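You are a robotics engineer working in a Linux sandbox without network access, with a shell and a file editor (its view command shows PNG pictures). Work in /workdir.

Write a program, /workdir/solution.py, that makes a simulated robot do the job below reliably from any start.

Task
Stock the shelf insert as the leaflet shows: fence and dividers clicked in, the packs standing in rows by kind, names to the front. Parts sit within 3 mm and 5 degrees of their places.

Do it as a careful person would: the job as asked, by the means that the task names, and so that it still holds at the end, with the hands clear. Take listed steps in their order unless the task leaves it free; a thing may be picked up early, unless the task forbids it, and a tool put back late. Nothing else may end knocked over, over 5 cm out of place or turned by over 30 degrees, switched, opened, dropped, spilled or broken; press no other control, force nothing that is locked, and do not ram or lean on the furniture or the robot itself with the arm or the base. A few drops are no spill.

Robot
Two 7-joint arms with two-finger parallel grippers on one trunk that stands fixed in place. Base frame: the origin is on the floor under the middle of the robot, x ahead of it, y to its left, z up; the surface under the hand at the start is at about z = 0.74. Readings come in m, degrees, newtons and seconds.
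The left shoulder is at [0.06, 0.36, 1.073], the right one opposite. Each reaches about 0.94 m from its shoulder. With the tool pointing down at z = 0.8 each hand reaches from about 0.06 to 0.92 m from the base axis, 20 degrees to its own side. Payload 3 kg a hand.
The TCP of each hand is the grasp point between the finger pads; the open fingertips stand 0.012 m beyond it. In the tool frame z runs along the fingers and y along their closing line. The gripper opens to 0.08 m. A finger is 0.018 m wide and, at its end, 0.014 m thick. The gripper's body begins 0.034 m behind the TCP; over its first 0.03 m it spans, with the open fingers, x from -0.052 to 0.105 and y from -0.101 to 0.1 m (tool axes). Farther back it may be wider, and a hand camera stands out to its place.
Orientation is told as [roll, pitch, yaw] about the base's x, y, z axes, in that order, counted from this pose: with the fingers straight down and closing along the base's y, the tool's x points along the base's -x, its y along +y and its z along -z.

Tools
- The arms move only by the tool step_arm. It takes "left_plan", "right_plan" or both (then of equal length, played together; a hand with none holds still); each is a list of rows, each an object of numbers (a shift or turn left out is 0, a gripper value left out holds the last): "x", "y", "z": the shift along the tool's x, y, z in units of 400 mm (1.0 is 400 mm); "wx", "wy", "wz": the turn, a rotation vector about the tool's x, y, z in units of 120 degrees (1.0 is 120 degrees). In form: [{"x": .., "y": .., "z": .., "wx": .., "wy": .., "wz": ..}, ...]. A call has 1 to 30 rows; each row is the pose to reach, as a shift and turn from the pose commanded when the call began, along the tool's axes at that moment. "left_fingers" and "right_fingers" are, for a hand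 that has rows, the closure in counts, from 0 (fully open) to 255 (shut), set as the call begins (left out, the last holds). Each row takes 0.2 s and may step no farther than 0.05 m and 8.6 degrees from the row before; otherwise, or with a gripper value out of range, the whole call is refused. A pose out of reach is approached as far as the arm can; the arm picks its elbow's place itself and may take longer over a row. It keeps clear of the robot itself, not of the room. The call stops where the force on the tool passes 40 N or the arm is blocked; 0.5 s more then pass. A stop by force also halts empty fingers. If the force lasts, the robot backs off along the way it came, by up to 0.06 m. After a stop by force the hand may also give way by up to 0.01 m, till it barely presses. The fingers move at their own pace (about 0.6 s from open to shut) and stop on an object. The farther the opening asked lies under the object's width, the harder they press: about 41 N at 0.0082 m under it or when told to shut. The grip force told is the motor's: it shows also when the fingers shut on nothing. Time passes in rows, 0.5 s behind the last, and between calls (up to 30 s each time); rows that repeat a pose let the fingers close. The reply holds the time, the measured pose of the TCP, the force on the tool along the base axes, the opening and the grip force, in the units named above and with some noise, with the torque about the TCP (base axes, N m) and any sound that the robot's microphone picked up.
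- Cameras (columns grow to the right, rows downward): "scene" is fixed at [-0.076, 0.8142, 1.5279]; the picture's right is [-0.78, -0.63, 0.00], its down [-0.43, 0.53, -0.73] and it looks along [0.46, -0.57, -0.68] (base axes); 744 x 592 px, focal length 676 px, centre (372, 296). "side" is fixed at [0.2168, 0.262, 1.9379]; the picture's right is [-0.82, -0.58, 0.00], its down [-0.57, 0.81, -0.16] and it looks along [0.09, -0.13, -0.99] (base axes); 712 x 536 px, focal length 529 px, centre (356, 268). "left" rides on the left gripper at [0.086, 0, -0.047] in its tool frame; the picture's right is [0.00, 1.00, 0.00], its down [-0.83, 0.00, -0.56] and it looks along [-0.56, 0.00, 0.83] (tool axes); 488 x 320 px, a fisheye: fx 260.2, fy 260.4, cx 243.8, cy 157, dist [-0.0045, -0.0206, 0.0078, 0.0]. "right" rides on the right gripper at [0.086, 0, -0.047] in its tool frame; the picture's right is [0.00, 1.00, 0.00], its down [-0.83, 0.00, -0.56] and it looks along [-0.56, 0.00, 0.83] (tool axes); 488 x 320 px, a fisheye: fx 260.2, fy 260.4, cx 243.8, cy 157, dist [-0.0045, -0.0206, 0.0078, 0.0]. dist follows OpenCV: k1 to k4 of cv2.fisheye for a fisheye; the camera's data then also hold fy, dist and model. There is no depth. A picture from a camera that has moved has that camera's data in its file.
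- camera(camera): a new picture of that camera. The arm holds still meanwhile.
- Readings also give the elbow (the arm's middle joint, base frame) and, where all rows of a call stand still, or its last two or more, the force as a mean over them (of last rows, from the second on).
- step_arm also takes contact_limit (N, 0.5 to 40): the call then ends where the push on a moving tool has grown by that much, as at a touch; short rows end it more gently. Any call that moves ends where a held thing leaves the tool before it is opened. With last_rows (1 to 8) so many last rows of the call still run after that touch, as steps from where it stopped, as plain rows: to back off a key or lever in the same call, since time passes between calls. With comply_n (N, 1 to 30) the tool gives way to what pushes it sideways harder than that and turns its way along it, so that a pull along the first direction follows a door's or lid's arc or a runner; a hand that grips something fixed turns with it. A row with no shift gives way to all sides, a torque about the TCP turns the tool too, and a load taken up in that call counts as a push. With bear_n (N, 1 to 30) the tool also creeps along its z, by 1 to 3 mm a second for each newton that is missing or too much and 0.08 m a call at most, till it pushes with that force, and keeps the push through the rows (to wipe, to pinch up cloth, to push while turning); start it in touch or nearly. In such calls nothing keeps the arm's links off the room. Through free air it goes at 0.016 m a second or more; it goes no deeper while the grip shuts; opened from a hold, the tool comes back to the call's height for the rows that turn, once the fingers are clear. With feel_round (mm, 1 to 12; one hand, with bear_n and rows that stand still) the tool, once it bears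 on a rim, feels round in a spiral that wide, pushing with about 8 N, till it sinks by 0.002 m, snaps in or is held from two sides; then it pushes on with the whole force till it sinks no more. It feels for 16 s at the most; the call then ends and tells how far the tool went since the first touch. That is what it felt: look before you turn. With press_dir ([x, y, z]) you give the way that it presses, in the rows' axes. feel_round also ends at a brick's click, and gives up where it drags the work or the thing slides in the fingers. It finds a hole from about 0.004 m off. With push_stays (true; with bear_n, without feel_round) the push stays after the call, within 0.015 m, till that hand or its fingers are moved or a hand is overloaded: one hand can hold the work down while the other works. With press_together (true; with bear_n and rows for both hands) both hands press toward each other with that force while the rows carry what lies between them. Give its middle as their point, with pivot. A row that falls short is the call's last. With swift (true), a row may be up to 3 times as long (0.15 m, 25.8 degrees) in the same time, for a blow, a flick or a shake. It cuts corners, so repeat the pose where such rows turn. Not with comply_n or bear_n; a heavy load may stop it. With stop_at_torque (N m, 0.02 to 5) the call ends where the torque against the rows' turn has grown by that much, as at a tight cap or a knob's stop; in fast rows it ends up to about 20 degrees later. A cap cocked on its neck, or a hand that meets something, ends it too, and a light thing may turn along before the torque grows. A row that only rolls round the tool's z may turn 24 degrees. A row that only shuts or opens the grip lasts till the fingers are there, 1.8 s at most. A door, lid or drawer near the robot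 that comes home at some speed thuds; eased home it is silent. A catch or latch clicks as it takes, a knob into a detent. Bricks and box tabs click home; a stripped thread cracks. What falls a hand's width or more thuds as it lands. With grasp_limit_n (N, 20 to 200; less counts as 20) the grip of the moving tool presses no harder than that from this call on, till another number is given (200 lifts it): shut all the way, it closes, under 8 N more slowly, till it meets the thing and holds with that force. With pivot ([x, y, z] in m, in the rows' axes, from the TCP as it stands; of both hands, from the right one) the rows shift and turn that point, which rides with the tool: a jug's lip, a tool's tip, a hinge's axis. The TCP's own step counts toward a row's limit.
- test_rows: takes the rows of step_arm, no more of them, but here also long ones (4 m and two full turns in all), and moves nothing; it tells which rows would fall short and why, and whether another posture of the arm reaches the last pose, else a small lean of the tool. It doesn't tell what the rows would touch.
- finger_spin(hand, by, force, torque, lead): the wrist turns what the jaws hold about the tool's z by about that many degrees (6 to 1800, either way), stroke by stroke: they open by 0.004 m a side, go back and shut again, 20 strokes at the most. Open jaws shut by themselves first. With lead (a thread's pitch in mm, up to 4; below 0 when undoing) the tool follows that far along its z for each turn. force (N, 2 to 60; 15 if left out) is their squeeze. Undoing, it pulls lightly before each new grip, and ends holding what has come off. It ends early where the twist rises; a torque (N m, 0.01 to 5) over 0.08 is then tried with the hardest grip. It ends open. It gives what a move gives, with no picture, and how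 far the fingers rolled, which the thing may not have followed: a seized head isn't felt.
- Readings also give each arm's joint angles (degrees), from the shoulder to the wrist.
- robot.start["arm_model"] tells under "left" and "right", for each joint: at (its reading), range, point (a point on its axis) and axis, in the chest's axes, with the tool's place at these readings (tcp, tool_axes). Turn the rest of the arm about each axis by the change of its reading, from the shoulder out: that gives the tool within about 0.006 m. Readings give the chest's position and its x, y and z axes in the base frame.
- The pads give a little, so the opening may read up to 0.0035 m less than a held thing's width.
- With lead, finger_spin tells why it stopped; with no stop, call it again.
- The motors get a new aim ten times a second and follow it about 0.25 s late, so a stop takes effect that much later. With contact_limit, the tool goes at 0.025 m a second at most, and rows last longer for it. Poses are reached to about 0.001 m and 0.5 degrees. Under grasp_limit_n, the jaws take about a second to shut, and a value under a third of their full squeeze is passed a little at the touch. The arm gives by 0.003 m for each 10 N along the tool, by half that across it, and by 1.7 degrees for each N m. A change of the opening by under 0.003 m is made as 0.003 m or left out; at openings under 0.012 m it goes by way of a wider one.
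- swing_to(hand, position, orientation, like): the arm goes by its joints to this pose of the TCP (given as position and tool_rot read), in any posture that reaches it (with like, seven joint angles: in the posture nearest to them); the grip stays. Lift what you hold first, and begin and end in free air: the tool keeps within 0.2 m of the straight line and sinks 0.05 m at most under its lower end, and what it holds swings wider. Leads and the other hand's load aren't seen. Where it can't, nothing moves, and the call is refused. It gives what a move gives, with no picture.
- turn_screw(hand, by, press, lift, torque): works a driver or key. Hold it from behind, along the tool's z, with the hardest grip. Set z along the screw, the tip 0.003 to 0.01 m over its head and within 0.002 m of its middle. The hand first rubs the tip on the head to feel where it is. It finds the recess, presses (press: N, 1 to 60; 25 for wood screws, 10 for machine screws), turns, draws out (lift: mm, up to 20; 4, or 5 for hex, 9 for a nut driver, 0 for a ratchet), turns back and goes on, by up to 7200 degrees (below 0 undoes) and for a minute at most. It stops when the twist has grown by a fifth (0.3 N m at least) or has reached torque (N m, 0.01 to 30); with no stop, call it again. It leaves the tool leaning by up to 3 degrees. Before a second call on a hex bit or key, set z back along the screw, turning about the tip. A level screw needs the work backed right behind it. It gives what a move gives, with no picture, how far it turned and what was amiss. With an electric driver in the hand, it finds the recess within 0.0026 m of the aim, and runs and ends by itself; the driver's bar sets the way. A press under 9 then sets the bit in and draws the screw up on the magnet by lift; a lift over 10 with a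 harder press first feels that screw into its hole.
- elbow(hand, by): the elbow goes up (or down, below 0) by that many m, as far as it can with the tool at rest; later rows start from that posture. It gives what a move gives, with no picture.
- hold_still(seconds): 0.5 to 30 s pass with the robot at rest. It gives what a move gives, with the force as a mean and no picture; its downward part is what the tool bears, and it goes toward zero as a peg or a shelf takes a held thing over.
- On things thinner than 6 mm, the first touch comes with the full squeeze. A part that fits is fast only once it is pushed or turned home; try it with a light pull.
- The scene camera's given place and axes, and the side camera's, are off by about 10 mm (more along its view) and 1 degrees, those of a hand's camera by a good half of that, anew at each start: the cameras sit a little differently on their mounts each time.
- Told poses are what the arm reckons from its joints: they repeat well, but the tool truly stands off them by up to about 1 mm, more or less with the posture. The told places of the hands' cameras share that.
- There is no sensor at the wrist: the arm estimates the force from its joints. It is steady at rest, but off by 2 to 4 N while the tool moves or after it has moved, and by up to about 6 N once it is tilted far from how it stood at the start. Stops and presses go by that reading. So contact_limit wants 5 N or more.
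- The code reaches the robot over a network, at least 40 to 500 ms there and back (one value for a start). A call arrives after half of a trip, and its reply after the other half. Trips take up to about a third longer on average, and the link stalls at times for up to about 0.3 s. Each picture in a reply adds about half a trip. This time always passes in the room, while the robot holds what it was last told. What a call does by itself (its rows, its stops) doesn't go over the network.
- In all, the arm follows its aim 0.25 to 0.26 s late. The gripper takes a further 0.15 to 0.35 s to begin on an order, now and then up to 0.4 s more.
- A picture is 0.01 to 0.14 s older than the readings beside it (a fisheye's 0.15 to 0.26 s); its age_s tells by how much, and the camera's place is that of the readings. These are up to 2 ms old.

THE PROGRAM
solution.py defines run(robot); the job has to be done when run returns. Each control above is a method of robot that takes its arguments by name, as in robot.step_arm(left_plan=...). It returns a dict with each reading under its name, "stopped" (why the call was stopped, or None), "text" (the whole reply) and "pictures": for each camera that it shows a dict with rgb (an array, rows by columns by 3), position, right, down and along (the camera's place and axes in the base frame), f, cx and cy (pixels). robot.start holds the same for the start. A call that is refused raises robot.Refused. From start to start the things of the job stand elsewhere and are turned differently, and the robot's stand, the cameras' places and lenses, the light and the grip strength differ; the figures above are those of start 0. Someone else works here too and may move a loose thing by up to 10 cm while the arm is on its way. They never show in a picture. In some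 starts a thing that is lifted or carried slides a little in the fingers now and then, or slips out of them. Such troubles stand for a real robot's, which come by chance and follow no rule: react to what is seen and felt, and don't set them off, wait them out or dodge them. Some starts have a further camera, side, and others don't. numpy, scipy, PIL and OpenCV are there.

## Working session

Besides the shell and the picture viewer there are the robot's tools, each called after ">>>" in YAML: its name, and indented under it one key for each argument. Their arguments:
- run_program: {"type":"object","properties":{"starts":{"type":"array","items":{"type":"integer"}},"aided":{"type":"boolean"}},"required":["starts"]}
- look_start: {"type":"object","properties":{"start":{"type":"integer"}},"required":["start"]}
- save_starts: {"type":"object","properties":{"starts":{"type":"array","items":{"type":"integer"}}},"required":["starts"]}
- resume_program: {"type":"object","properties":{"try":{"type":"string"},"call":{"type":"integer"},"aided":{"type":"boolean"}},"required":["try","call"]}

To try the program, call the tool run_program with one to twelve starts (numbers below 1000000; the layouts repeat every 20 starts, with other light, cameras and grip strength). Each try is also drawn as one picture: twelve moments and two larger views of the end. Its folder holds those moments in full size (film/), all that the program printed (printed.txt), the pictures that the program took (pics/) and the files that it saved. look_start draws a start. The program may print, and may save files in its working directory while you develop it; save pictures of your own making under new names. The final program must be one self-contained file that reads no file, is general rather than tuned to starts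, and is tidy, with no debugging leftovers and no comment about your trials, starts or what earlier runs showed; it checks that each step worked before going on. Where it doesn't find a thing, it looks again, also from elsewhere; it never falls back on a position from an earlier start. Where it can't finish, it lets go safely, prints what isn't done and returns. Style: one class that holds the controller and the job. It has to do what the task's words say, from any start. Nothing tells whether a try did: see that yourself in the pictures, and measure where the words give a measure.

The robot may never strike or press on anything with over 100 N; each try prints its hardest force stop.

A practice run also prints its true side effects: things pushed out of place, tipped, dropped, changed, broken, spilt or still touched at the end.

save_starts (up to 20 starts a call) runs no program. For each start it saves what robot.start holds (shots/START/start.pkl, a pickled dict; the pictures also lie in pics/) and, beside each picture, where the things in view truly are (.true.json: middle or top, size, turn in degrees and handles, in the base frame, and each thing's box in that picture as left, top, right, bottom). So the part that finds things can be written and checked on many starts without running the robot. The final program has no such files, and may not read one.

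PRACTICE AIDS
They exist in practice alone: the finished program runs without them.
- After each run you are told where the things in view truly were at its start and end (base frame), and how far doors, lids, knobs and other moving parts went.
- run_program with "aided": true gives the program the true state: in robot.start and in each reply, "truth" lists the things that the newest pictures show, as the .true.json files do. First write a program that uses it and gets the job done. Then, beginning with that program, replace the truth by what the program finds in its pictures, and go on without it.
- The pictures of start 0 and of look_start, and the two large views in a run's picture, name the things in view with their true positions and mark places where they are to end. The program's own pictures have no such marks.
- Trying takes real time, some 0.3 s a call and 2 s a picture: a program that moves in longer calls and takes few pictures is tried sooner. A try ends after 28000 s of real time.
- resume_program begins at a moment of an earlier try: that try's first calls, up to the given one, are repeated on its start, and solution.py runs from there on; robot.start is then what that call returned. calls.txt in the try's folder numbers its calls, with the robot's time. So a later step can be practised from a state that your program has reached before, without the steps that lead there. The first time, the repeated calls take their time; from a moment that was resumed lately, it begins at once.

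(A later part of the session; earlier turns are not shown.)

```bash
cd /workdir; sed -n 830,1290p solution.py
```

```text
    def bearings(self, hand, poses, roll=0):
        """For tool poses: the bearing from the shoulder, the yaw, and the wrist's roll from the middle of its range.

        Of the rolls that come to the same, it is the one nearest to the given roll.
        """
        offset = poses[..., :2, 3] - self.shoulder(hand)[:2]
        bearing = np.arctan2(offset[..., 1], offset[..., 0])
        yaw = np.arctan2(-poses[..., 1, 0] - poses[..., 0, 1], poses[..., 1, 1] - poses[..., 0, 0])
        return bearing, yaw, roll + (SIDES[hand] * (yaw - bearing) + np.pi / 4 - roll + np.pi) % (2 * np.pi) - np.pi

    def station(self, hand, pose, roll=0):
        """A tool pose as radius and bearing from the shoulder, height, lean about x and y, and the wrist's roll."""
        bearing, yaw, roll = self.bearings(hand, pose, roll)
        lean = self.between(self.pose(turn=(0, 0, np.degrees(yaw))) @ DOWN, pose)[3:5]
        return np.array((np.linalg.norm((pose[:3, 3] - self.shoulder(hand))[:2]), bearing, pose[2, 3], *lean, roll))

    def here(self, hand):
        return self.station(hand, self.tool(hand), np.radians(self.reading[hand + '_joint angles'][6] + 45))

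    def route(self, hand, stations, step, turn):
        """Tool poses through the stations, at most step m and turn degrees apart, with a rest at each."""
        poses = []
        for start, end in zip(stations, stations[1:]):
            radius, bearing, height, lean_x, lean_y, roll = end - start
            length = np.linalg.norm((radius, bearing * max(start[0], end[0]), height))
            angle = np.degrees(abs(bearing + SIDES[hand] * roll) + np.hypot(lean_x, lean_y))
            for radius, bearing, height, lean_x, lean_y, roll in np.linspace(
                    start, end, int(max(length / step, angle / turn)) + 2)[1:]:
                at = (*self.shoulder(hand)[:2] + radius * np.array((np.cos(bearing), np.sin(bearing))), height)
                upright = self.pose(at, (0, 0, np.degrees(bearing + SIDES[hand] * (roll - np.pi / 4)))) @ DOWN
                poses.append(self.nudged(upright, (0, 0, 0, lean_x, lean_y, 0)))
            poses.append(poses[-1])
        return poses

    def rows(self, hand, poses):
        """The rows that lead through tool poses.  Their turns run on past half a turn without a jump."""
        back, steps = np.linalg.inv(self.tool(hand)), [np.zeros(6)]
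        for pose in poses:
            step = self.between(np.eye(4), back @ pose)
            turns = [step[3:] + self.unit(step[3:]) * 2 * np.pi * laps for laps in (0, -1, 1)]
            steps.append(np.r_[step[:3], min(turns, key=lambda turn: np.linalg.norm(turn - steps[-1][3:]))])
        scaled = steps[1:] / np.repeat((0.4, np.radians(120)), 3)
        return {hand + '_plan': [dict(zip(('x', 'y', 'z', 'wx', 'wy', 'wz'), row)) for row in scaled.tolist()]}

    def strain(self, hand, poses):
        """A quick guess at how awkward tool poses are for an arm: above 1, they are hardly in reach."""
        stretch = np.linalg.norm(poses[..., :3, 3] - 0.21 * poses[..., :3, 2] - self.shoulder(hand), axis=-1)
        return np.maximum(np.abs(stretch - 0.545) / 0.255, np.abs(self.bearings(hand, poses)[2]) / np.pi)

    def snagged(self, hand, poses):
        """How often an arm has failed to get to tool poses like these, at whatever height."""
        return sum((np.linalg.norm(poses[..., :2, 3] - snag[:2, 3], axis=-1) < 0.05)
                   & ((poses * snag)[..., :3, :3].sum(-2).min(-1) > 0.985) for snag in self.snags[hand])

    def reaches(self, hand, stations):
        """Whether the arm can follow the way through the stations from where it is."""
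        for step in 0.04, 0.06, 0.09, 0.14, 0.3:
            poses = self.route(hand, [self.here(hand), *stations], step, step * 200)
            poses = [pose for pose, following in zip(poses, poses[1:] + [None]) if pose is not following]
            if len(poses) <= 30:
                break
        try:
            return 'every row is in reach' in self.robot.test_rows(**self.rows(hand, poses))['text']
        except self.robot.Refused:
            return False

    def note(self, reply):
        self.reading = reply
        if self.held:
            self.held.pose = self.tool(self.held.hand) @ np.linalg.inv(self.held.grip.pose)

    def check_grip(self):
        """Raise if what was held has left the fingers."""
        thing = self.held
        if thing and (self.opening(thing.hand) < max(thing.width - 0.008, thing.width / 2)
                      or 'left the tool' in str(self.reading['stopped'])):
            self.held = None
            self.forget(thing)
            raise RuntimeError(f'the {thing.kind} slipped out of the fingers')

    def drive(self, hand, stations, step=0.04, **options):
        """Go through the stations.  Tells whether the end was reached; with a contact_limit it may stop early."""
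        poses = self.route(hand, [self.here(hand), *stations], step, 6 if self.held else 8)
        for first in range(0, len(poses) - 1, 21):
            part = poses[first:first + 22]
            self.note(self.robot.step_arm(**self.rows(hand, part), **options))
            self.heard += self.reading['text']
            self.check_grip()
            if self.reading['stopped'] and 'contact_limit' in options:
                return False
            short = np.abs(self.between(self.tool(hand), part[-1])[:3]).max()
            if self.reading['stopped'] or 'out of reach' in self.reading['text'] and short > 0.003:
                self.snags[hand].append(poses[-1])
                raise RuntimeError(f'the {hand} arm fell short: {self.reading["stopped"] or "out of reach"}')
        return True

    def move(self, hand, pose, step=0.02, then=(), **options):
        """Go straight to a pose nearby, and then to further ones."""
        roll = self.here(hand)[5]
        return self.drive(hand, [self.station(hand, each, roll) for each in (pose, *then)], step, **options)

    @staticmethod
    def jaws(hand, opening):
        return {hand + '_fingers': int(round(255 * (1 - min(opening / 0.08, 1))))}

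    def set_jaws(self, hand, opening, **options):
        """Open or shut the fingers, and wait until they stand still."""
        for _ in range(6):
            before = self.opening(hand)
            self.note(self.robot.step_arm(**{hand + '_plan': [{}] * 2}, **self.jaws(hand, opening), **options))
            now = self.opening(hand)
            if abs(now - opening) < 0.001 or abs(now - before) < 0.0005 and self.reading[hand + '_gripper_force'] > 15:
                break

    @staticmethod
    def skin(box, spacing):
        """Points all over the surface of a box, given in mm."""
        ends = np.reshape(box, (3, 2))
        points = np.array(list(product(*(np.linspace(*pair, int(np.ptp(pair) / spacing) + 2) for pair in ends))))
        return points[(points[..., None] == ends).any((1, 2))] / 1000

    @staticmethod
    def samples(thing, count=None):
        """A thing's corners and so many points of its surface, in its own axes."""
        return np.vstack((thing.model.corners, thing.model.points[:count]))

    def hand_points(self, opening):
        """Points on the two fingers, and on the rest of the hand, in the tool's axes."""
        finger = self.finger_skin + (0, opening / 2, 0)
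        return np.vstack((finger, finger * (1, -1, 1))), self.body_skin

    def room(self, poses, points, things):
        """How far points that ride on the tool stay from everything at these poses."""
        return self.clearance(np.vstack([self.apply(pose, points) for pose in poses]), things).min()

    def wrist_fits(self, poses, things):
        """Whether wrist and forearm stay clear of everything at tool poses, even if they hang below the tool."""
        hanging = [pose @ self.pose(turn=(0, 0, np.degrees(np.arctan2(-pose[2, 1], -pose[2, 0]))))
                   for pose in poses if pose[2, 2] > -0.8]
        return not hanging or self.room(hanging, self.wrist_skin, things) > 0.003

    def obstacles(self, hand, load=None):
        other = self.other(hand)
        return self.but(load) + self.hand_parts(self.tool(other), self.opening(other))

    def way(self, hand, start, pose, load=None, grip=None):
        """Stations from a station to a pose: up as far as needed to pass over everything, across and down."""
        end = self.station(hand, pose)
        points = np.vstack(self.hand_points(0.08))[::3]
        if load:
            points = np.vstack((points, self.apply(np.linalg.inv(grip), self.samples(load, 200))))
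        things = self.obstacles(hand, load)
        for height in np.arange(SAFE_Z, 1.25, 0.012):
            ends = [np.r_[station[:2], max(station[2], height), station[3:]] for station in (start, end)]
            poses = self.route(hand, [ends[0], *ends], 0.025, 10)
            lowest = min((points @ pose[2, :3]).min() + pose[2, 3] for pose in poses)
            if lowest > SAFE_Z and self.room(poses, points, things) > 0.011 and self.wrist_fits(poses, self.but(load)):
                break
        return [ends[0]] * int(ends[0][2] > start[2]) + [ends[1]] + [end] * int(ends[1][2] > end[2])

    def load(self, hand):
        return self.held if self.held and self.held.hand == hand else None

    def way_to(self, hand, pose):
        """The way from where a hand is, with what it holds, to a pose."""
        load = self.load(hand)
        return self.way(hand, self.here(hand), pose, load, load and load.grip.pose)

    def travel(self, hand, pose, **options):
        self.drive(hand, self.way_to(hand, pose), **options)

    def park(self, hand):
        """Take an arm out of the way, into its usual posture; by its joints if it cannot get there otherwise."""
        if hand in self.parked:
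            return
        pose = self.pose((0.38, 0.5 * SIDES[hand], 1.2)) @ DOWN
        rises = [[self.station(hand, self.lifted(hand, height), self.here(hand)[5])] for height in (1.12, 1.05, 0.98)
                 if height > self.tool(hand)[2, 3]]
        if stations := next((way for way in (self.way_to(hand, pose), *rises) if self.reaches(hand, way)), None):
            self.drive(hand, stations, **{} if self.load(hand) else self.jaws(hand, 0.08))
        odd = np.abs(np.subtract(self.reading[hand + '_joint angles'], PARKED_JOINTS)).max() > 25
        if odd and self.tool(hand)[2, 3] > SAFE_Z + 0.05:
            try:
                self.note(self.robot.swing_to(hand=hand, position=pose[:3, 3].tolist(), orientation=[0, 0, 0],
                                              like=list(PARKED_JOINTS)))
            except self.robot.Refused:
                print(f'The {hand} arm keeps its posture.')
            self.check_grip()
        self.parked.add(hand)

    def use(self, hand):
        """Give one arm the room over the table, unless the other holds something out to it."""
        if not self.load(self.other(hand)):
            self.park(self.other(hand))
        self.parked.discard(hand)

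    @staticmethod
    def other(hand):
        return 'left' if hand == 'right' else 'right'

    def nearer(self, point):
        return min(SIDES, key=lambda hand: np.linalg.norm(point - self.shoulder(hand)))

    # ------------------------------------------------------------------ looking

    def look(self, hand):
        picture = self.robot.camera(camera=hand)['pictures'][hand]
        hands = [part for side in SIDES for part in self.hand_parts(self.tool(side), self.opening(side))]
        return self.develop(hand, picture, hands)

    def facing(self, point, distance, tilt, yaw):
        """The tool pose whose camera looks at a point, tilted from straight down toward the direction yaw."""
        pose = self.pose(point, (0, CAMERA_TILT - tilt, yaw)) @ DOWN
        along = np.array((-np.sin(np.radians(CAMERA_TILT)), 0, np.cos(np.radians(CAMERA_TILT))))
        return pose @ self.pose(-distance * along - CAMERA_AT)

    def look_from(self, hand, poses):
        """Take a picture from the first of the poses that is clear and in reach."""
        self.use(hand)
        points = np.vstack(self.hand_points(0.08))
        fit = (pose for pose in poses if self.strain(hand, pose) < 1 and self.snagged(hand, pose) < 2
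               and self.room([pose], points, self.things) > 0.02)
        for pose in islice(fit, 6):
            stations = self.way_to(hand, pose)
            if self.reaches(hand, stations):
                self.drive(hand, stations, **self.jaws(hand, 0.08))
                return [self.look(hand)]
        return []

    def look_around(self, hand, point, distance):
        """Take pictures of a point from several sides."""
        views, bearing = [], np.degrees(self.bearings(hand, self.pose(point))[0])
        for yaw in bearing + SIDES[hand] * np.array((60, -45, -150)):
            views += self.look_from(hand, [self.facing(point, distance + more, tilt, yaw + off) for more, off, tilt
                                           in product((0, 0.08), (0, -25, 25), (32, 45, 15))])
        return views

    def orbit(self, hand, insert):
        """Take pictures of the insert from all sides."""
        point = insert.pose[:3, 3] + (-0.02, 0, 0.01)
        return [view for distance, tilt, yaw in ORBIT
                for view in self.look_from(hand, [self.facing(point, distance, tilt, yaw * SIDES[hand])])]

    def survey(self, hand):
        """Take pictures of a hand's half of the table."""
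        self.use(hand)
        views, side = [], SIDES[hand]
        for (x, y), distance, tilt, yaw in SURVEY:
            self.travel(hand, self.facing((x, y * side, TABLE_Z), distance, tilt, yaw * side), **self.jaws(hand, 0.08))
            views.append(self.look(hand))
        return views

    # ------------------------------------------------------------------ the map of things

    @property
    def insert(self):
        return next(thing for thing in self.things if thing.kind == 'insert')

    def but(self, thing):
        return [other for other in self.things if other is not thing]

    def loose(self):
        """The things that may move without notice."""
        return [thing for thing in self.but(self.held) if thing.kind in STEPS and not thing.clicked]

    def forget(self, thing):
        self.things, self.last_seen, self.searched = self.but(thing), thing.pose[:3, 3], False

    @staticmethod
    def heading(thing):
        """The direction, in degrees, in which a thing's length runs over the table."""
        x, y = thing.pose[:2, 0 if abs(thing.pose[2, 0]) < 0.8 else 2]
        return np.degrees(np.arctan2(y, x))

    def in_insert(self, pose, margin=0):
        return (np.abs((np.linalg.inv(self.insert.pose) @ pose)[:2, 3]) < self.insert.model.high[:2] + margin).all()

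    def stands_outside(self, thing):
        return thing.kind in STEPS and thing.pose[2, 2] > 0.99 and not self.in_insert(thing.pose)

    def remeasure(self, thing, views):
        """Measure a known thing anew, if the views show its place, or forget it if it is gone.  Tells if it is kept."""
        self.explain(views, thing)
        if self.rating(thing, views).shown < 0.05:
            return True
        before = thing.pose
        if self.measure(thing, views).seen:
            return True
        thing.pose = before
        self.forget(thing)
        return False

    def recheck(self, views):
        """Forget the loose things that the views should show and do not.  Tells whether all are still there."""
        self.explain(views)
        count, ratings = len(self.things), [(thing, self.rating(thing, views)) for thing in self.loose()]
        for thing, rating in ratings:
            if rating.shown > 0.12 and rating.agreement < 0.35:
                if thing.kind in BLADES:
                    self.remeasure(thing, views)
                else:
                    self.forget(thing)
        return len(self.things) == count

    def watch_insert(self, view):
        """Note if a view shows that the insert has moved.  Tells whether it has stayed."""
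        insert, before = self.insert, self.insert.pose
        if self.match_edges(insert, view, 4)[3] < 40:
            return True
        share = self.fit(insert, [view], LEVEL)
        shift, insert.pose = np.linalg.norm(self.between(before, insert.pose)[:3]), before
        self.anchored &= share > 0.3 and shift < 0.004
        return self.anchored

    def anchor(self):
        """Measure the insert anew from all sides, and let what is in it follow if it has moved.  Gives the views."""
        insert, before, found = self.insert, self.insert.pose, []
        views = [view for hand in SIDES for view in self.orbit(hand, insert)]
        contents = [(thing, np.linalg.inv(before) @ thing.pose)
                    for thing in self.but(insert) if self.in_insert(thing.pose)]

        def settle(pose):
            insert.pose = pose
            for thing, seat in contents:
                thing.pose = pose @ seat

        for spread in 0, 0.006, 0.012, 0.025, 0.05, 0.05:
            if spread:
                self.explain(views, insert)
                settle(self.evolve(insert.model, before[None], views, LEVEL * np.repeat((spread, 3 * spread), 3)))
            found.append((self.fit(insert, views, LEVEL), insert.pose))
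            if found[-1][0] > 0.75:
                break
        share, pose = max(found, key=lambda pair: pair[0])
        settle(pose if share > 0.45 else before)
        if share <= 0.45:
            raise RuntimeError('the insert was not found')
        self.anchored = True
        return views

    def find_in_lanes(self, views):
        """See whether packs that are not on the map stand in their places, or a white one lies in a lane."""
        for kind in LANES:
            for place in self.open_places(kind) if self.missing(kind) else ():
                thing = self.new_thing(kind, self.insert.pose @ place)
                self.explain(views)
                near = self.best_views(views, thing.pose[:3, 3] + (0, 0, 0.03), 4)
                found = self.trial(thing, near, thing.pose, LEVEL, 0.003, 0)
                there = found.seen and found.gain > 0.35 * found.shown and found.mark > 0.3
                if kind in SOFT:
                    thing.pose = self.insert.pose @ place
                    there = self.match_face(thing, near, 0.02, np.arange(-15, 15.1, 1.5)) > MATCH + 0.1
                if there and self.rests(thing, 0.005) and self.missing(kind):
                    self.things.append(thing)
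        for roll in (90, -90) * self.missing('day'):
            lying = self.pose((0, 0, FLOOR + self.models['day'].high[1]), (roll, 0, 0))
            thing = self.new_thing('day', self.insert.pose @ lying)
            self.explain(views)
            near = self.best_views(views, thing.pose[:3, 3] + (0, 0, 0.1), 14)
            score = self.match_face(thing, near, 0.135, np.arange(0, 360, 5))
            if score > MATCH and self.rating(thing, near).gain > 0 and self.missing('day'):
                self.things.append(thing)

    def find_all(self):
        """Look for the things whose places are not known: near where one was last seen, then everywhere."""
        point = np.r_[self.last_seen[:2], TABLE_Z + 0.03]
        hand, views = self.nearer(point), self.anchor() if self.in_insert(self.pose(point), 0.03) else []
        sources = [lambda: self.look_around(hand, point, 0.3), lambda: self.survey(hand),
                   lambda: self.survey(self.other(hand))]
        for source in sources:
            views += source()
            self.recheck(views)
            for thing in self.loose():
                if np.linalg.norm(thing.pose[:3, 3] - point) < 0.16:
                    self.remeasure(thing, self.best_views(views, thing.pose[:3, 3], 4))
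            self.find_in_lanes(views)
            self.search(views, source is sources[-1])
            if not any(map(self.missing, COUNTS)):
                break
        self.searched = True

    # ------------------------------------------------------------------ places

    def places(self, kind):
        """Where the things of a kind belong, in the insert's axes, from the front to the back."""
        height = self.models[kind].high[2]
        if kind == 'fence':
            return [self.pose((0, -0.0915, GROOVE + height))]
        if kind == 'divider':
            return [self.pose((x, 0.019, GROOVE + height), (0, 0, 90)) for x in (-0.057, 0.057)]
        x, pitch = LANES[kind]
        return [self.pose((x, 0.0155 + (row - (COUNTS[kind] - 1) / 2) * pitch, FLOOR + height))
                for row in range(COUNTS[kind])]

    def likenesses(self, kind, place):
        """The poses in which a thing fills a place: fence and dividers fit either way round."""
        return [place @ self.pose(turn=(0, 0, turn)) for turn in ((0,) if kind in LANES else (0, 180))]

    def miss(self, thing, place):
        """By how many m and degrees a thing misses a place."""
        steps = [self.between(thing.pose, self.insert.pose @ pose) for pose in self.likenesses(thing.kind, place)]
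        return np.linalg.norm(steps[0][:3]), np.degrees(min(np.linalg.norm(step[3:]) for step in steps))

    def place_of(self, thing, tolerance=NEARLY):
        """The place that a thing fills, or None."""
        if thing.kind in LANES or thing.clicked:
            for place in self.places(thing.kind):
                if np.less(self.miss(thing, place), NEARLY if thing.clicked else tolerance).all():
                    return place
        return None

    def open_places(self, kind):
        filled = [self.place_of(thing) for thing in self.but(self.held) if thing.kind == kind]
        return [place for place in self.places(kind) if not any(np.array_equal(place, other) for other in filled)]

    def on_table(self, thing, pose):
        outline = self.apply(pose, thing.model.corners)[:, :2]
        return ((outline > self.table[0] + 0.025) & (outline < self.table[1] - 0.025)).all()

    def spare_places(self, thing, hand, posture, shun=()):
        """Poses, in the insert's axes, in which to set a thing down on the table in a posture, with their costs.

        They keep away from other things, from the table's rim and from the circles to shun: middles and radii.
        """
        taken = np.vstack([self.apply(other.pose, other.model.points[:200])[:, :2] for other in self.but(thing)])
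        spots = np.array(list(product(*(np.arange(low + 0.08, high - 0.08, 0.02) for low, high in self.table.T))))
        free = cKDTree(taken).query(spots)[0]
        away = {side: np.linalg.norm(spots - self.shoulder(side)[:2], axis=1) for side in SIDES}
        rim = np.minimum(spots - self.table[0], self.table[1] - spots).min(1)
        worth = (4 * np.minimum(free, 0.15) + 3 * np.minimum(rim, 0.22)
                 - np.abs(away[hand] - 0.52) - 0.5 * away[self.other(hand)] - 0.6)
        worth[(free < 0.06) | (away[hand] > 0.76)] = -np.inf
        for middle, radius in shun:
            worth[np.linalg.norm(spots - middle, axis=1) < radius + 0.02] = -np.inf
        goals = []
        while len(goals) < 60 and np.isfinite(worth.max()):
            spot = spots[worth.argmax()]
            for yaw in range(0, 360, 30):
                pose = self.pose(turn=(0, 0, yaw)) @ posture
                pose[:3, 3] = *spot, TABLE_Z - (thing.model.corners @ pose[2, :3]).min()
                outline = self.apply(pose, self.samples(thing, 100))[:, :2]
                if self.on_table(thing, pose) and np.linalg.norm(outline[:, None] - taken[::3], axis=2).min() > 0.03:
                    cost = self.random.uniform(0, 0.3 * thing.tries + self.setbacks) - 2 * worth.max()
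                    goals.append((np.linalg.inv(self.insert.pose) @ pose, cost))
            worth[np.linalg.norm(spots - spot, axis=1) < 0.07] = -np.inf
        return goals

    # ------------------------------------------------------------------ planning

    def grips(self, kind, final):
        """Ways to hold a thing, as tool poses in its axes.  It may be taken askew, as the fingers set it straight.

        For the final move it is held from above.  A fence or divider is held by its blade, or else by its foot.
        """
        half, pack = self.models[kind].high, kind in LANES
        if final:
            shifts, angles = (0, 0.012) if pack else (0, 0.03, 0.06), (0, 12, -12, 24, -24)
            pack_depths = 0.02, 0.015, 0.01
        else:
            shifts, angles = (0, 0.024) if pack else (0, 0.06, 0.8 * half[0]), range(0, 360, 15)
            pack_depths = 0.026, 0.018, 0.012, 0.008
```

```bash
cd /workdir; sed -n 1290,1600p solution.py
```

```text
            pack_depths = 0.026, 0.018, 0.012, 0.008
        for axis in (1,) if final else (1, 2):
            foot = axis == 2 and not pack
            width = 2 * half[axis] if pack else FOOT if foot else BLADE
            depths = (0.0053,) if foot else pack_depths if pack else (0.016, 0.011)
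            for angle, sense, shift, depth in product(angles, (1, -1), {*shifts, *np.negative(shifts)}, depths):
                shallow = pack and depth < 0.01
                if shallow and angle % 90:
                    continue
                closing, aim = np.eye(3)[axis] * sense, np.array((shift, 0, foot * (FOOT / 2 - half[2])))
                along = np.eye(3)[0] * np.sin(np.radians(angle)) - np.eye(3)[3 - axis] * np.cos(np.radians(angle))
                entry = ((half + np.sign(along) * aim) / (np.abs(along) + 1e-9)).min()
                pose = np.eye(4)
                pose[:3] = np.transpose((np.cross(closing, along), closing, along, aim - along * (entry - depth + TIP)))
                for skew in (0,) if foot or pack and final else (0, 8, -8, 16, -16):
                    if depth - width / 2 * np.sin(np.radians(abs(skew))) < 0.004:
                        break
                    cost = (abs(shift) * 8 - depth * 30 + 3 * shallow + abs(skew) / (8 if pack else 15)
                            + self.random.uniform(0, 0.4) * min(self.setbacks, 6))
                    yield SimpleNamespace(pose=pose, taken=pose @ self.pose(turn=(skew, 0, 0)), width=width,
                                          depth=depth, shallow=shallow, cost=cost, openings={})

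    def hand_fits(self, pose, opening, things):
        """Whether the hand can come to a pose along its fingers without touching anything."""
        fingers, body = self.hand_points(opening)
        poses = [pose @ self.pose((0, 0, -back)) for back in (0, 0.025, 0.05)]
        return (self.room(poses, fingers, things) > 0.0005 and self.room(poses, body, things) > 0.004
                and self.wrist_fits(poses, things))

    def pick_opening(self, thing, grip, things):
        """How far to open the fingers to come around a thing among others, or None if there is no room for that."""
        taken, shut = thing.pose @ grip.taken, self.hand_points(grip.width + 0.002)[0]
        if (self.room([taken], self.body_skin, [thing]) > 0.003
                and self.room([thing.pose @ grip.pose], shut, [thing]) > 0 and self.room([taken], shut, things) > 0):
            for opening in np.minimum(grip.width + np.array((0.018, 0.009)), 0.08):
                fingers = self.hand_points(opening)[0]
                if self.room([taken], fingers, [thing]) > -0.002 and self.hand_fits(taken, opening, things):
                    return opening
        return None

    def release_pose(self, thing, grip, goal):
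        """The tool pose at which to let go of a thing at a goal, or None if there is no room.

        The packs in a lane stand too close for a finger to pass between.  So a pack is set on its edge, leaning
        away from its neighbour, and rocks upright as the fingers leave.  Failing that, it is let go a little higher.
        """
        goal, half, opening = self.insert.pose @ goal, thing.model.high, grip.width + RELEASE
        others, in_lane = self.but(thing), thing.kind in LANES and self.in_insert(goal)
        near = [other for other in others if np.linalg.norm((other.pose - goal)[:3, 3]) < other.model.radius + 0.1]
        body = thing.model.points[thing.model.points[:, 2] > 0.008 - half[2]]
        lifts = np.arange(0, 0.015, 0.001) if in_lane and grip.depth < 0.011 else (0,)
        for lift, lean in product(lifts, LEANS if in_lane else (0,)):
            edge = self.pose((0, -np.sign(lean) * half[1], -half[2]))
            pose = goal @ edge @ self.pose((0, 0, lift), (lean, 0, 0)) @ np.linalg.inv(edge)
            if self.room([pose @ grip.pose], self.hand_points(opening)[0], near) > 0.0008 and (
                    not in_lane or self.room([pose], body, near) > 0.001):
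                return pose @ grip.pose if self.hand_fits(pose @ grip.pose, opening, others) else None
        return None

    def effort(self, hand, poses):
        """What it costs to bring the tool to poses; leaning it to point back at the shoulder costs most."""
        lean, strain = np.degrees(np.arccos(np.clip(-poses[..., 2, 2], -1, 1))), self.strain(hand, poses)
        outward = (self.unit(poses[..., :2, 3] - self.shoulder(hand)[:2]) * poses[..., :2, 2]).sum(-1)
        cost = strain ** 4 + 30 * np.maximum(strain - 0.93, 0) + lean / 25 + (lean / 45) ** 2 * (1 - outward)
        return np.where((lean < 76) & (strain < 1.05), cost + self.snagged(hand, poses) ** 2, np.inf)

    def may_take(self, hand, thing, grip):
        """Whether a hand has room for a grip."""
        if hand not in grip.openings:
            things = self.obstacles(hand, thing) if self.held else self.but(thing)
            grip.openings[hand] = self.pick_opening(thing, grip, things)
        return grip.openings[hand] is not None

    def carries(self, hand, thing, grip, pose):
        """Whether an arm reaches a thing with a grip and can then bring the tool to a pose."""
        self.use(hand)
        pick = thing.pose @ grip.taken
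        stations = self.way_to(hand, pick @ self.pose((0, 0, -HOVER)))
        stations.append(self.station(hand, pick, stations[-1][5]))
        return self.reaches(hand, stations + self.way(hand, stations[-1], pose, thing, grip.pose))

    def plan(self, thing, goals, final=False):
        """The easiest way to take a thing to one of the goals, which are given for each hand with their costs."""
        grips, options = list(self.grips(thing.kind, final)), []
        for hand in filter(goals.get, goals):
            poses, costs = (np.array(column) for column in zip(*goals[hand]))
            for grip in grips:
                cost = grip.cost + self.effort(hand, thing.pose @ grip.taken)
                if cost < np.inf:
                    totals = cost + costs + self.effort(hand, self.insert.pose @ poses @ grip.pose)
                    options += [(totals[index], hand, grip, poses[index]) for index in np.argsort(totals)[:12]
                                if totals[index] < np.inf]
        clear = (option for option in sorted(options, key=lambda option: option[0])
                 if self.may_take(option[1], thing, option[2]) and self.release_pose(thing, *option[2:]) is not None)
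        for _, hand, grip, goal in islice(clear, 24 if final else 60):
            if self.carries(hand, thing, grip, self.release_pose(thing, grip, goal)):
                return SimpleNamespace(hand=hand, grip=grip, goal=goal, final=final)
        return None

    def plan_final(self, thing):
        """A way to take a thing straight to its place, if its turn has come."""
        places = self.open_places(thing.kind)
        if not places or any(map(self.open_places, STEPS[:STEPS.index(thing.kind)])):
            return None
        place = places[0] if thing.kind in LANES else min(places, key=lambda place: self.miss(thing, place)[0])
        return self.plan(thing, dict.fromkeys(SIDES, [(pose, 0) for pose in self.likenesses(thing.kind, place)]), True)

    def plan_aside(self, thing, posture, hands=SIDES, shun=()):
        return self.plan(thing, {hand: self.spare_places(thing, hand, posture, shun) for hand in hands})

    def stances(self, thing, way):
        """Tool poses in which both fingertips stand on a thing to slide it some way: on a pack, behind its middle."""
        frame, upright = self.pose(thing.pose[:3, 3], (0, 0, self.heading(thing))), thing.pose[2, 2] > 0.99
        trailing = -0.006 * np.clip(way @ frame[:3, 1] / 0.002, -1, 1) * (thing.kind in LANES)
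        for turn in (90, -90) if upright else range(0, 360, 15):
            above = frame @ self.pose((0, trailing, 0.1), (0, 0, turn))
            tips = self.apply(above, np.array([(0, 0.022, 0), (0, -0.022, 0)]))
            drops, which = np.hstack([self.trace(tip, np.array([(0, 0, -1.0)]), [thing])[:2] for tip in tips])
            if which.min() == 0 and np.ptp(drops) < 0.005:
                for lean in (0,) if upright else (0, 20, -20, 35, -35):
                    yield (above @ self.pose((0, 0, 0.009 * np.sin(np.radians(abs(lean))) - drops.min()), (0, lean, 0))
                           @ DOWN @ self.pose((0, 0, -TIP)))

    def plan_slide(self, thing, goal, others):
        """A way to press two fingertips on a thing and to slide it, among others, to a goal."""
        way, nearer = (goal - thing.pose)[:3, 3], self.nearer(thing.pose[:3, 3])
        options = [(self.effort(hand, start) + (hand != nearer), hand, start)
                   for start in self.stances(thing, way) for hand in SIDES]
        for cost, hand, start in sorted(options, key=lambda option: option[0]):
            end = goal @ np.linalg.inv(thing.pose) @ start
            poses = (self.nudged(start, self.between(start, end) * share)
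                     for share in np.linspace(0, 1, 3 + int(np.linalg.norm(way) / 0.04)))
            if cost < np.inf and all(self.hand_fits(pose, SLIDING_GAP, others) for pose in poses):
                self.use(hand)
                stations = self.way_to(hand, start)
                if self.reaches(hand, stations + [self.station(hand, end, stations[-1][5])]):
                    return SimpleNamespace(hand=hand, start=start, end=end, goal=goal)
        return None

    def plan_drag(self, thing, others):
        """A way to slide a thing to where the fingers have room around it; for one that stands, a last resort."""
        if self.stands_outside(thing) and thing.tries < 4:
            return None
        skin, wedged = self.samples(thing, 500), self.settled(thing, thing.pose) is None
        grips = [grip for grip in self.grips(thing.kind, False) if (thing.pose @ grip.taken)[2, 2] < -0.9
                 and (wedged or np.array_equal(grip.pose, grip.taken)) and self.pick_opening(thing, grip, [])]
        points = skin[self.apply(thing.pose, skin)[:, 2] > self.apply(thing.pose, skin)[:, 2].min() + 0.003]
        turns, give, most = ((0,), 0.002, 0.0045) if wedged else ((0, 0.3, -0.3), 0.001, 0.0015)
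        squeeze = np.clip(self.room([thing.pose], points, others) - give, -most, 0.001)

        def goals(distances):
            for distance, turn, bearing in product(distances, turns, np.radians(range(0, 360, 30))):
                step = np.array((distance * np.cos(bearing), distance * np.sin(bearing), 0, 0, 0, turn))
                shares = np.linspace(0, 1, 6 + int(distance / 0.02))[1:]
                poses = [self.nudged(thing.pose, step * share) for share in shares]
                if self.on_table(thing, poses[-1]) and self.room(poses, points, others) > squeeze:
                    yield poses[-1]

        def fits(grip, goal, spare):
            widest = max(grip.width + spare, min(grip.width + 0.011, 0.08))
            return all(self.hand_fits(goal @ grip.taken, opening, others) for opening in (widest, grip.width + 0.002))

        for distances in (*np.arange(0.008, 0.03, 0.003), 0.04, 0.06, 0.09), (0.13, 0.18):
            for spare, goal in product((0.024, 0.011, 0.003), goals(distances)):
                if any(fits(grip, goal, spare) for grip in grips) and (plan := self.plan_slide(thing, goal, others)):
                    return plan
        return None

    def plan_handover(self, thing):
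        """A way to hold a thing out in the air, so that the other hand can take it from its top side."""
        grips = [grip for grip in self.grips(thing.kind, False) if not grip.shallow]
        seconds = [grip for grip in grips if grip.pose[2, 2] < -0.45 and grip.depth > 0.015 and grip.pose[0, 3] != 0
                   and np.array_equal(grip.pose, grip.taken)]
        airs = np.tile(self.pose(HANDOVER_AT), (1500, 1, 1))
        airs[:, :3, :3] = Rotation.from_quat(self.random.normal(size=(len(airs), 4))).as_matrix()

        def efforts(hand, grip):
            tools = airs @ grip.pose
            return self.effort(hand, tools) + np.where(SIDES[hand] * tools[:, 1, 2] < -0.3, 0, np.inf)

        options = []
        for hand in SIDES:
            takes = np.array([efforts(self.other(hand), second) + second.cost for second in seconds])
            for grip in grips:
                cost = grip.cost + self.effort(hand, thing.pose @ grip.taken)
                if cost < np.inf and self.may_take(hand, thing, grip):
                    totals = 2 * cost + efforts(hand, grip) + takes
                    options += [(row.min(), hand, grip, second, airs[row.argmin()])
                                for row, second in zip(totals, seconds)
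                                if row.min() < np.inf and grip.pose[0, 3] * second.pose[0, 3] < 1e-6]

        def apart(grip, second, air):
            parts = self.hand_parts(air @ grip.pose, grip.width)
            return self.room([air @ second.pose], np.vstack(self.hand_points(second.width + 0.018)), parts) > 0.012

        clear = (option for option in sorted(options, key=lambda option: option[0]) if apart(*option[2:]))
        for _, hand, grip, second, air in islice(clear, 40):
            if self.carries(hand, thing, grip, air @ grip.pose):
                return SimpleNamespace(hand=hand, grip=grip, air=air)
        return None

    # ------------------------------------------------------------------ handling

    def confirm(self, thing, views, new):
        """Measure a thing in the views.  Raises if the new ones among them show that it, or another, is gone."""
        if not self.recheck(new) or not self.remeasure(thing, views):
            raise RuntimeError('something is not where it was')

    def examine(self, thing, least=1):
        """Look closely at a thing, at least so many times: where it is and which way it faces.  Gives the views."""
        hand, point = self.nearer(thing.pose[:3, 3]), thing.pose[:3, 3]
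        across, views, seen_from = self.heading(thing) + 90, [], []
        tilts = (42, 30) if thing.kind in LANES and self.place_of(thing) is None else (20, 32)
        for turns in (0, 180), (180, 0, 145, -145, 35, -35), (90, -90, 55, -55, 125, -125), (-90, 90, -55, 55):
            poses = [self.facing(point, 0.15 + 1.1 * thing.model.radius + more, tilt, across + turn)
                     for more, tilt, turn in product((0, 0.06), tilts, turns)]
            poses = [pose for pose in poses if all(pose[:2, 1] @ other[:2, 1] < 0.9 for other in seen_from)]
            new = self.look_from(hand, sorted(poses, key=lambda pose: self.strain(hand, pose) > 0.85))
            if not new:
                continue
            views, seen_from = views + new, seen_from + [self.tool(hand)]
            self.confirm(thing, views, new)
            read, due = self.read_print(thing.model, thing.pose, views)
            upright = thing.pose[2, 2] > 0.99 and read >= 0.15 * due
            margin = self.orient(thing, views, upright)
            if margin > 0.025 and len(views) >= max(least, 1 if upright and thing.kind in LANES else 2):
                thing.margin = 0.03
                break
        if views and thing.kind in LANES and thing.pose[2, 2] < 0.99 and not self.measure(thing, views).sure:
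            other = self.turned_about(thing, views)
            thing.pose = other.pose if other.trial.sure else thing.pose
        return views

    def feel(self, hand, pose, step=0.02):
        """Go toward a pose nearby until something is in the way.  Gives the distance that is left."""
        for _ in range(2):
            self.move(hand, pose, step, contact_limit=8)
            left = np.linalg.norm(self.between(self.tool(hand), pose)[:3])
            if left < 0.003:
                break
        return left

    def withdraw(self, hand):
        self.move(hand, self.tool(hand) @ self.pose((0, 0, -HOVER)))

    def enclose(self, hand, pose, grip):
        """Bring the open fingers around a thing.  If they are hardly wider than it, they feel for it from above."""
        tight = grip.openings[hand] < grip.width + 0.004
        for shift in (0, 0.0008, -0.0008, 0.0016, -0.0016, 0.0024, -0.0024) if tight else (0,):
            aim = pose @ self.pose((0, shift, 0))
            self.move(hand, self.raised(aim, 0.034) if tight else aim @ self.pose((0, 0, -0.036)))
            if self.feel(hand, aim) < (max(0.003, grip.depth - 0.012) if tight else 0.003):
                grip.pose = grip.pose @ self.pose((0, 0, (np.linalg.inv(aim) @ self.tool(hand))[2, 3] * tight))
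                return True
        return False

    def pick(self, thing, plan, views):
        """Take a thing as planned, from where it rests or from the other hand, after a last look at it."""
        hand, grip, planned, giver = plan.hand, plan.grip, thing.pose, self.held and self.held.hand
        opening = grip.openings[hand]
        self.travel(hand, thing.pose @ grip.taken @ self.pose((0, 0, -HOVER)), **self.jaws(hand, opening))
        view = self.look(hand)
        self.explain([view], thing)
        suited = self.rating(thing, [view]).gain

        def shifted():
            return np.linalg.norm(self.between(planned, thing.pose)[:3]) > 0.012

        if giver:
            if not self.measure(thing, [view]).sure:
                thing.pose = planned
        else:
            self.confirm(thing, [view], [view])
            if shifted() and self.rating(thing, [view]).gain < 1.2 * suited:
                thing.pose = planned
            if not shifted():
                self.confirm(thing, [view] + views, [])
            if shifted():
                raise RuntimeError(f'the {thing.kind} has moved')
        blocked = not self.enclose(hand, thing.pose @ grip.taken, grip)
        if not blocked:
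            self.set_jaws(hand, 0, grasp_limit_n=30 if thing.kind in LANES else 200)
        if blocked or not max(0.001, grip.width - 0.005) < self.opening(hand) < grip.width + 0.007:
            self.set_jaws(hand, opening)
            self.withdraw(hand)
            raise RuntimeError(f'the fingers did not take the {thing.kind}')
        if giver:
            self.set_jaws(giver, thing.grip.openings[giver])
        else:
            thing.taken_from = thing.pose
        thing.hand, thing.width, thing.grip, thing.slides = hand, self.opening(hand), grip, 0
        self.held, self.inspected = thing, False
        if giver:
            self.withdraw(giver)
            self.park(giver)

    def aim(self, goal):
        """The tool pose at which to let go of the held thing at a goal."""
        pose = self.release_pose(self.held, self.held.grip, goal)
        if pose is None:
            raise RuntimeError(f'there is no room to set the {self.held.kind} down')
        return pose

    def click_in(self, goal):
        """Lower the held fence or divider into its groove and press it home.  A divider comes from the front."""
        thing, hand = self.held, self.held.hand
        seat, forward = self.aim(goal), -self.insert.pose[:3, 1] * 0.004 * (thing.kind == 'divider')
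        self.move(hand, self.raised(seat, 0.055))
        if not self.watch_insert(self.look(hand)):
            raise RuntimeError('the insert has moved')
        self.anchored = False
```

```bash
cd /workdir; sed -n 1600,1840p solution.py
```

```text
        self.anchored = False
        for along, across in SEARCH:
            pose = self.nudged(seat, (*(self.insert.pose @ goal)[:3, :2] @ (along, across), 0, 0, 0))
            above, self.heard = self.nudged(pose, (*forward, 0, 0, 0)), ''
            self.move(hand, self.lifted(hand, seat[2, 3] + 0.05), then=[self.raised(above, 0.05)])
            if self.move(hand, self.raised(above, 0.021), 0.004, contact_limit=7):
                self.move(hand, self.raised(pose, 0.02), 0.002)
                self.move(hand, self.raised(pose, -0.002), 0.003, contact_limit=7)
            height = self.tool(hand)[2, 3] - seat[2, 3]
            if height < 0.018:
                self.move(hand, self.raised(pose, -0.014), 0.002, contact_limit=28)
                if 'snap' in self.heard:
                    thing.clicked = True
                    return
        raise RuntimeError(f'the {thing.kind} does not click in')

    def put(self, goal, final=False):
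        """Carry the held thing to a goal, set it down there and check how it stands."""
        thing, hand, pose = self.held, self.held.hand, self.aim(goal)
        stations = self.way_to(hand, pose)
        self.drive(hand, stations[:-1] or stations, 0.03)
        if final and thing.kind in BLADES:
            self.click_in(goal)
        else:
            if self.feel(hand, self.raised(pose, 0.004)) > (0.008 if final else 0.025):
                self.last_seen, self.searched = pose[:3, 3], False
                raise RuntimeError(f'something is in the way of the {thing.kind}')
            self.move(hand, pose if final else self.raised(pose, -0.002), 0.002, contact_limit=8)
        self.held, thing.pose = None, self.insert.pose @ goal
        self.set_jaws(hand, thing.grip.width + RELEASE)
        self.withdraw(hand)
        if not thing.clicked:
            view = self.look(hand)
            self.remeasure(thing, [view])
            if final:
                self.watch_insert(view)

    def put_aside(self):
        """Set the held thing down on a free part of the table, upright or as it was taken."""
        thing, hand = self.held, self.held.hand
        goals = self.spare_places(thing, hand, np.eye(4))
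        if thing.taken_from[2, 2] < 0.99:
            posture = self.levelled(thing, thing.taken_from)
            goals += [(goal, cost + 4) for goal, cost in self.spare_places(thing, hand, posture)]
        goals.sort(key=lambda goal: goal[1] + self.effort(hand, self.insert.pose @ goal[0] @ thing.grip.pose))
        for _ in range(2):
            self.use(hand)
            releases = ((goal, self.release_pose(thing, thing.grip, goal)) for goal, _ in goals)
            for goal, pose in islice((pair for pair in releases if pair[1] is not None), 30):
                if self.reaches(hand, self.way_to(hand, pose)):
                    return self.put(goal)
            self.park(hand)
        self.use(hand)
        self.put(np.linalg.inv(self.insert.pose) @ thing.taken_from)

    def hand_over(self, thing, plan, views):
        """Stand a thing up by passing it from one hand to the other."""
        self.pick(thing, plan, views)
        self.drive(plan.hand, self.way_to(plan.hand, plan.air @ plan.grip.pose), 0.03)
        onward = self.plan_aside(thing, np.eye(4), [self.other(plan.hand)])
        if not onward:
            raise RuntimeError(f'the other hand cannot take the {thing.kind}')
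        self.pick(thing, onward, [])
        self.put_aside()

    def slide(self, thing, plan):
        """Move a thing over what it rests on, with the fingertips pressed on it."""
        hand, way, soft = plan.hand, self.between(plan.start, plan.end), thing.kind in SOFT
        thing.slides, self.inspected = thing.slides + 1, False
        self.travel(hand, self.raised(plan.start, 0.008), **self.jaws(hand, SLIDING_GAP))
        self.move(hand, self.raised(plan.start, -0.008), 0.002 if soft else 0.0012, contact_limit=7)
        height = self.tool(hand)[2, 3] - plan.start[2, 3]
        if abs(height) > (0.005 if self.settled(thing, thing.pose) is not None else 0.01):
            self.withdraw(hand)
            raise RuntimeError(f'the {thing.kind} does not lie as it seemed to')
        end = self.nudged(plan.end, (*self.unit(way[:2]) * LOST_MOTION, height - PRESS[soft], 0, 0, 0))
        self.move(hand, self.raised(plan.start, height - PRESS[soft]), max(0.0012, np.linalg.norm(way[:2]) / 12),
                  [end, end, self.raised(end, 0.009)], contact_limit=32)
        thing.pose = plan.goal
        self.withdraw(hand)
        self.remeasure(thing, [self.look(hand)])

    # ------------------------------------------------------------------ the job

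    def get_bearings(self):
        """Survey the table, calibrate both cameras on the insert and find everything else."""
        self.mount = dict.fromkeys(SIDES, np.eye(4))
        views = {'left': self.survey('left')}
        self.find_table(views['left'])
        insert = self.find_insert('left', views['left'])
        for hand in SIDES:
            views[hand] = (views.get(hand) or self.survey(hand)) + self.orbit(hand, insert)
        poses = {}
        for hand in SIDES:
            share = self.calibrate(hand, views[hand], insert)
            if share < 0.65:
                raise RuntimeError('the insert was not found')
            poses[hand] = insert.pose
        self.footing = {hand: insert.pose @ np.linalg.inv(poses[hand]) for hand in SIDES}
        views, self.things = views['left'] + views['right'], [insert]
        self.find_table(views)
        self.find_leaflet(views)
        self.search(views)
        self.searched = not any(map(self.missing, COUNTS))

    def in_place(self, thing):
        """Whether a thing needs no more correction; the more it has had, the less is asked."""
        return self.place_of(thing, np.multiply(EXACTLY, 1 + 0.12 * thing.slides)) is not None or thing.slides > 5

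    def next_thing(self):
        """What to handle next: whatever is amiss in the insert, else a thing of the kind whose turn it is."""
        waiting = [thing for thing in self.loose() if not self.in_place(thing)]
        amiss = [thing for thing in waiting
                 if self.in_insert(thing.pose, 0.05 * (self.settled(thing, thing.pose) is None))]
        if amiss:
            return max(amiss, key=lambda thing: thing.pose[2, 3] + (self.place_of(thing) is None))
        for kind in filter(self.open_places, STEPS):
            goal = (self.insert.pose @ self.open_places(kind)[0])[:3, 3]
            return min((thing for thing in waiting if thing.kind == kind), default=None, key=lambda thing: (
                thing.tries + 1.5 * (thing.pose[2, 2] < 0.99), np.linalg.norm(thing.pose[:3, 3] - goal)))
        return None

    def stock(self, thing):
        """Bring a thing to its place or, failing that, a step nearer to it."""
        thing.tries += 1
        views = self.examine(thing, 2 if self.in_insert(thing.pose) else 1)
        if (place := self.place_of(thing)) is not None:
            if not self.in_place(thing):
                if not (plan := self.plan_slide(thing, self.insert.pose @ place, self.but(thing))):
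                    thing.slides += 1
                    raise RuntimeError(f'there is no room to set the {thing.kind} right')
                self.slide(thing, plan)
            return
        plan = self.plan_final(thing) or self.plan_aside(thing, np.eye(4))
        if not plan:
            for hand in SIDES:
                self.park(hand)
            plan = self.plan_final(thing) or self.plan_aside(thing, np.eye(4))
        if not plan and thing.pose[2, 2] < 0.99:
            if handover := self.plan_handover(thing):
                return self.hand_over(thing, handover, views)
            plan = self.plan_aside(thing, self.levelled(thing, thing.pose))
        if not plan:
            drag = self.plan_drag(thing, self.but(thing))
            return self.slide(thing, drag) if drag else self.make_room(thing)
        self.pick(thing, plan, [view for view in views if view.hand == plan.hand or thing.kind not in LANES])
        self.put(plan.goal, plan.final)

    def make_room(self, thing):
        """Move a neighbour away from a thing that the hands cannot get at, or from where it could be dragged to."""
        drag = self.plan_drag(thing, [other for other in self.but(thing) if not self.stands_outside(other)])
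        middle, radius = (drag.goal if drag else thing.pose)[:2, 3], thing.model.radius + NEIGHBOURHOOD
        movable = filter(self.stands_outside, self.but(thing))
        for other in sorted(movable, key=lambda other: np.hypot(*other.pose[:2, 3] - middle)):
            if np.hypot(*other.pose[:2, 3] - middle) < radius:
                views = self.examine(other)
                if plan := self.plan_aside(other, np.eye(4), shun=[(middle, radius)]):
                    self.pick(other, plan, views)
                    return self.put(plan.goal)
        raise RuntimeError(f'there is no way to take the {thing.kind}')

    def inspect(self):
        """Look at the stocked insert and measure everything in it once more."""
        self.anchor()
        views = []
        for kind in LANES:
            point = (self.insert.pose @ self.places(kind)[COUNTS[kind] // 2])[:3, 3]
            views += self.look_around(self.nearer(point), point, 0.26)
        for thing in self.loose():
            self.remeasure(thing, self.best_views(views, thing.pose[:3, 3] + (0, 0, 0.03), 4))

    def recover(self):
        """After a trouble: get the hands clear and set down what is held."""
        self.check_grip()
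        for hand in SIDES:
            if hand not in self.parked and not self.load(hand):
                if self.tool(hand)[2, 3] < SAFE_Z + 0.12 or self.held:
                    self.attempt(self.withdraw, hand)
                self.park(hand)
        if self.held:
            self.put_aside()

    def advance(self):
        """Take the next step of the job.  Tells whether there was one left."""
        if not self.things:
            self.get_bearings()
        elif not self.searched:
            self.find_all()
        elif not self.anchored:
            self.anchor()
        elif thing := self.next_thing():
            self.stock(thing)
            self.setbacks = max(0, thing.tries - thing.slides - 4)
        elif any(map(self.open_places, STEPS)):
            self.setbacks, self.searched = self.setbacks + 3, False
        elif not self.inspected:
            self.inspect()
            self.inspected = True
        else:
            return False
        return True

    def let_go(self):
        """Lower what is still held until it rests on something, and leave it there."""
        if thing := self.held:
            lowest = self.apply(thing.pose, thing.model.corners)[:, 2].min()
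            self.feel(thing.hand, self.raised(self.tool(thing.hand), TABLE_Z - lowest))
            self.held = None
            self.set_jaws(thing.hand, thing.grip.width + RELEASE)
            self.withdraw(thing.hand)

    def attempt(self, action, *arguments, **options):
        """Carry out an action.  Gives what it gives, or the trouble that cut it short."""
        try:
            return action(*arguments, **options)
        except Exception as trouble:
            print(f'Trouble: {trouble}.')
            self.setbacks += 1
            return trouble

    def run(self):
        outcome = True
        for _ in range(ROUNDS):
            outcome = self.attempt(self.recover if isinstance(outcome, Exception) else self.advance)
            if outcome is False or self.setbacks > SETBACKS:
                break
        self.attempt(self.let_go)
        for hand in SIDES:
            self.attempt(self.park, hand)
        for kind in STEPS:
            done = sum(thing.kind == kind and self.place_of(thing, ALLOWED) is not None for thing in self.things)
            rest = '' if done == COUNTS[kind] else '; the rest is not done'
            print(f'{kind}: {done} of {COUNTS[kind]} in place{rest}.')


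def run(robot):
    Stocker(robot).run()
```

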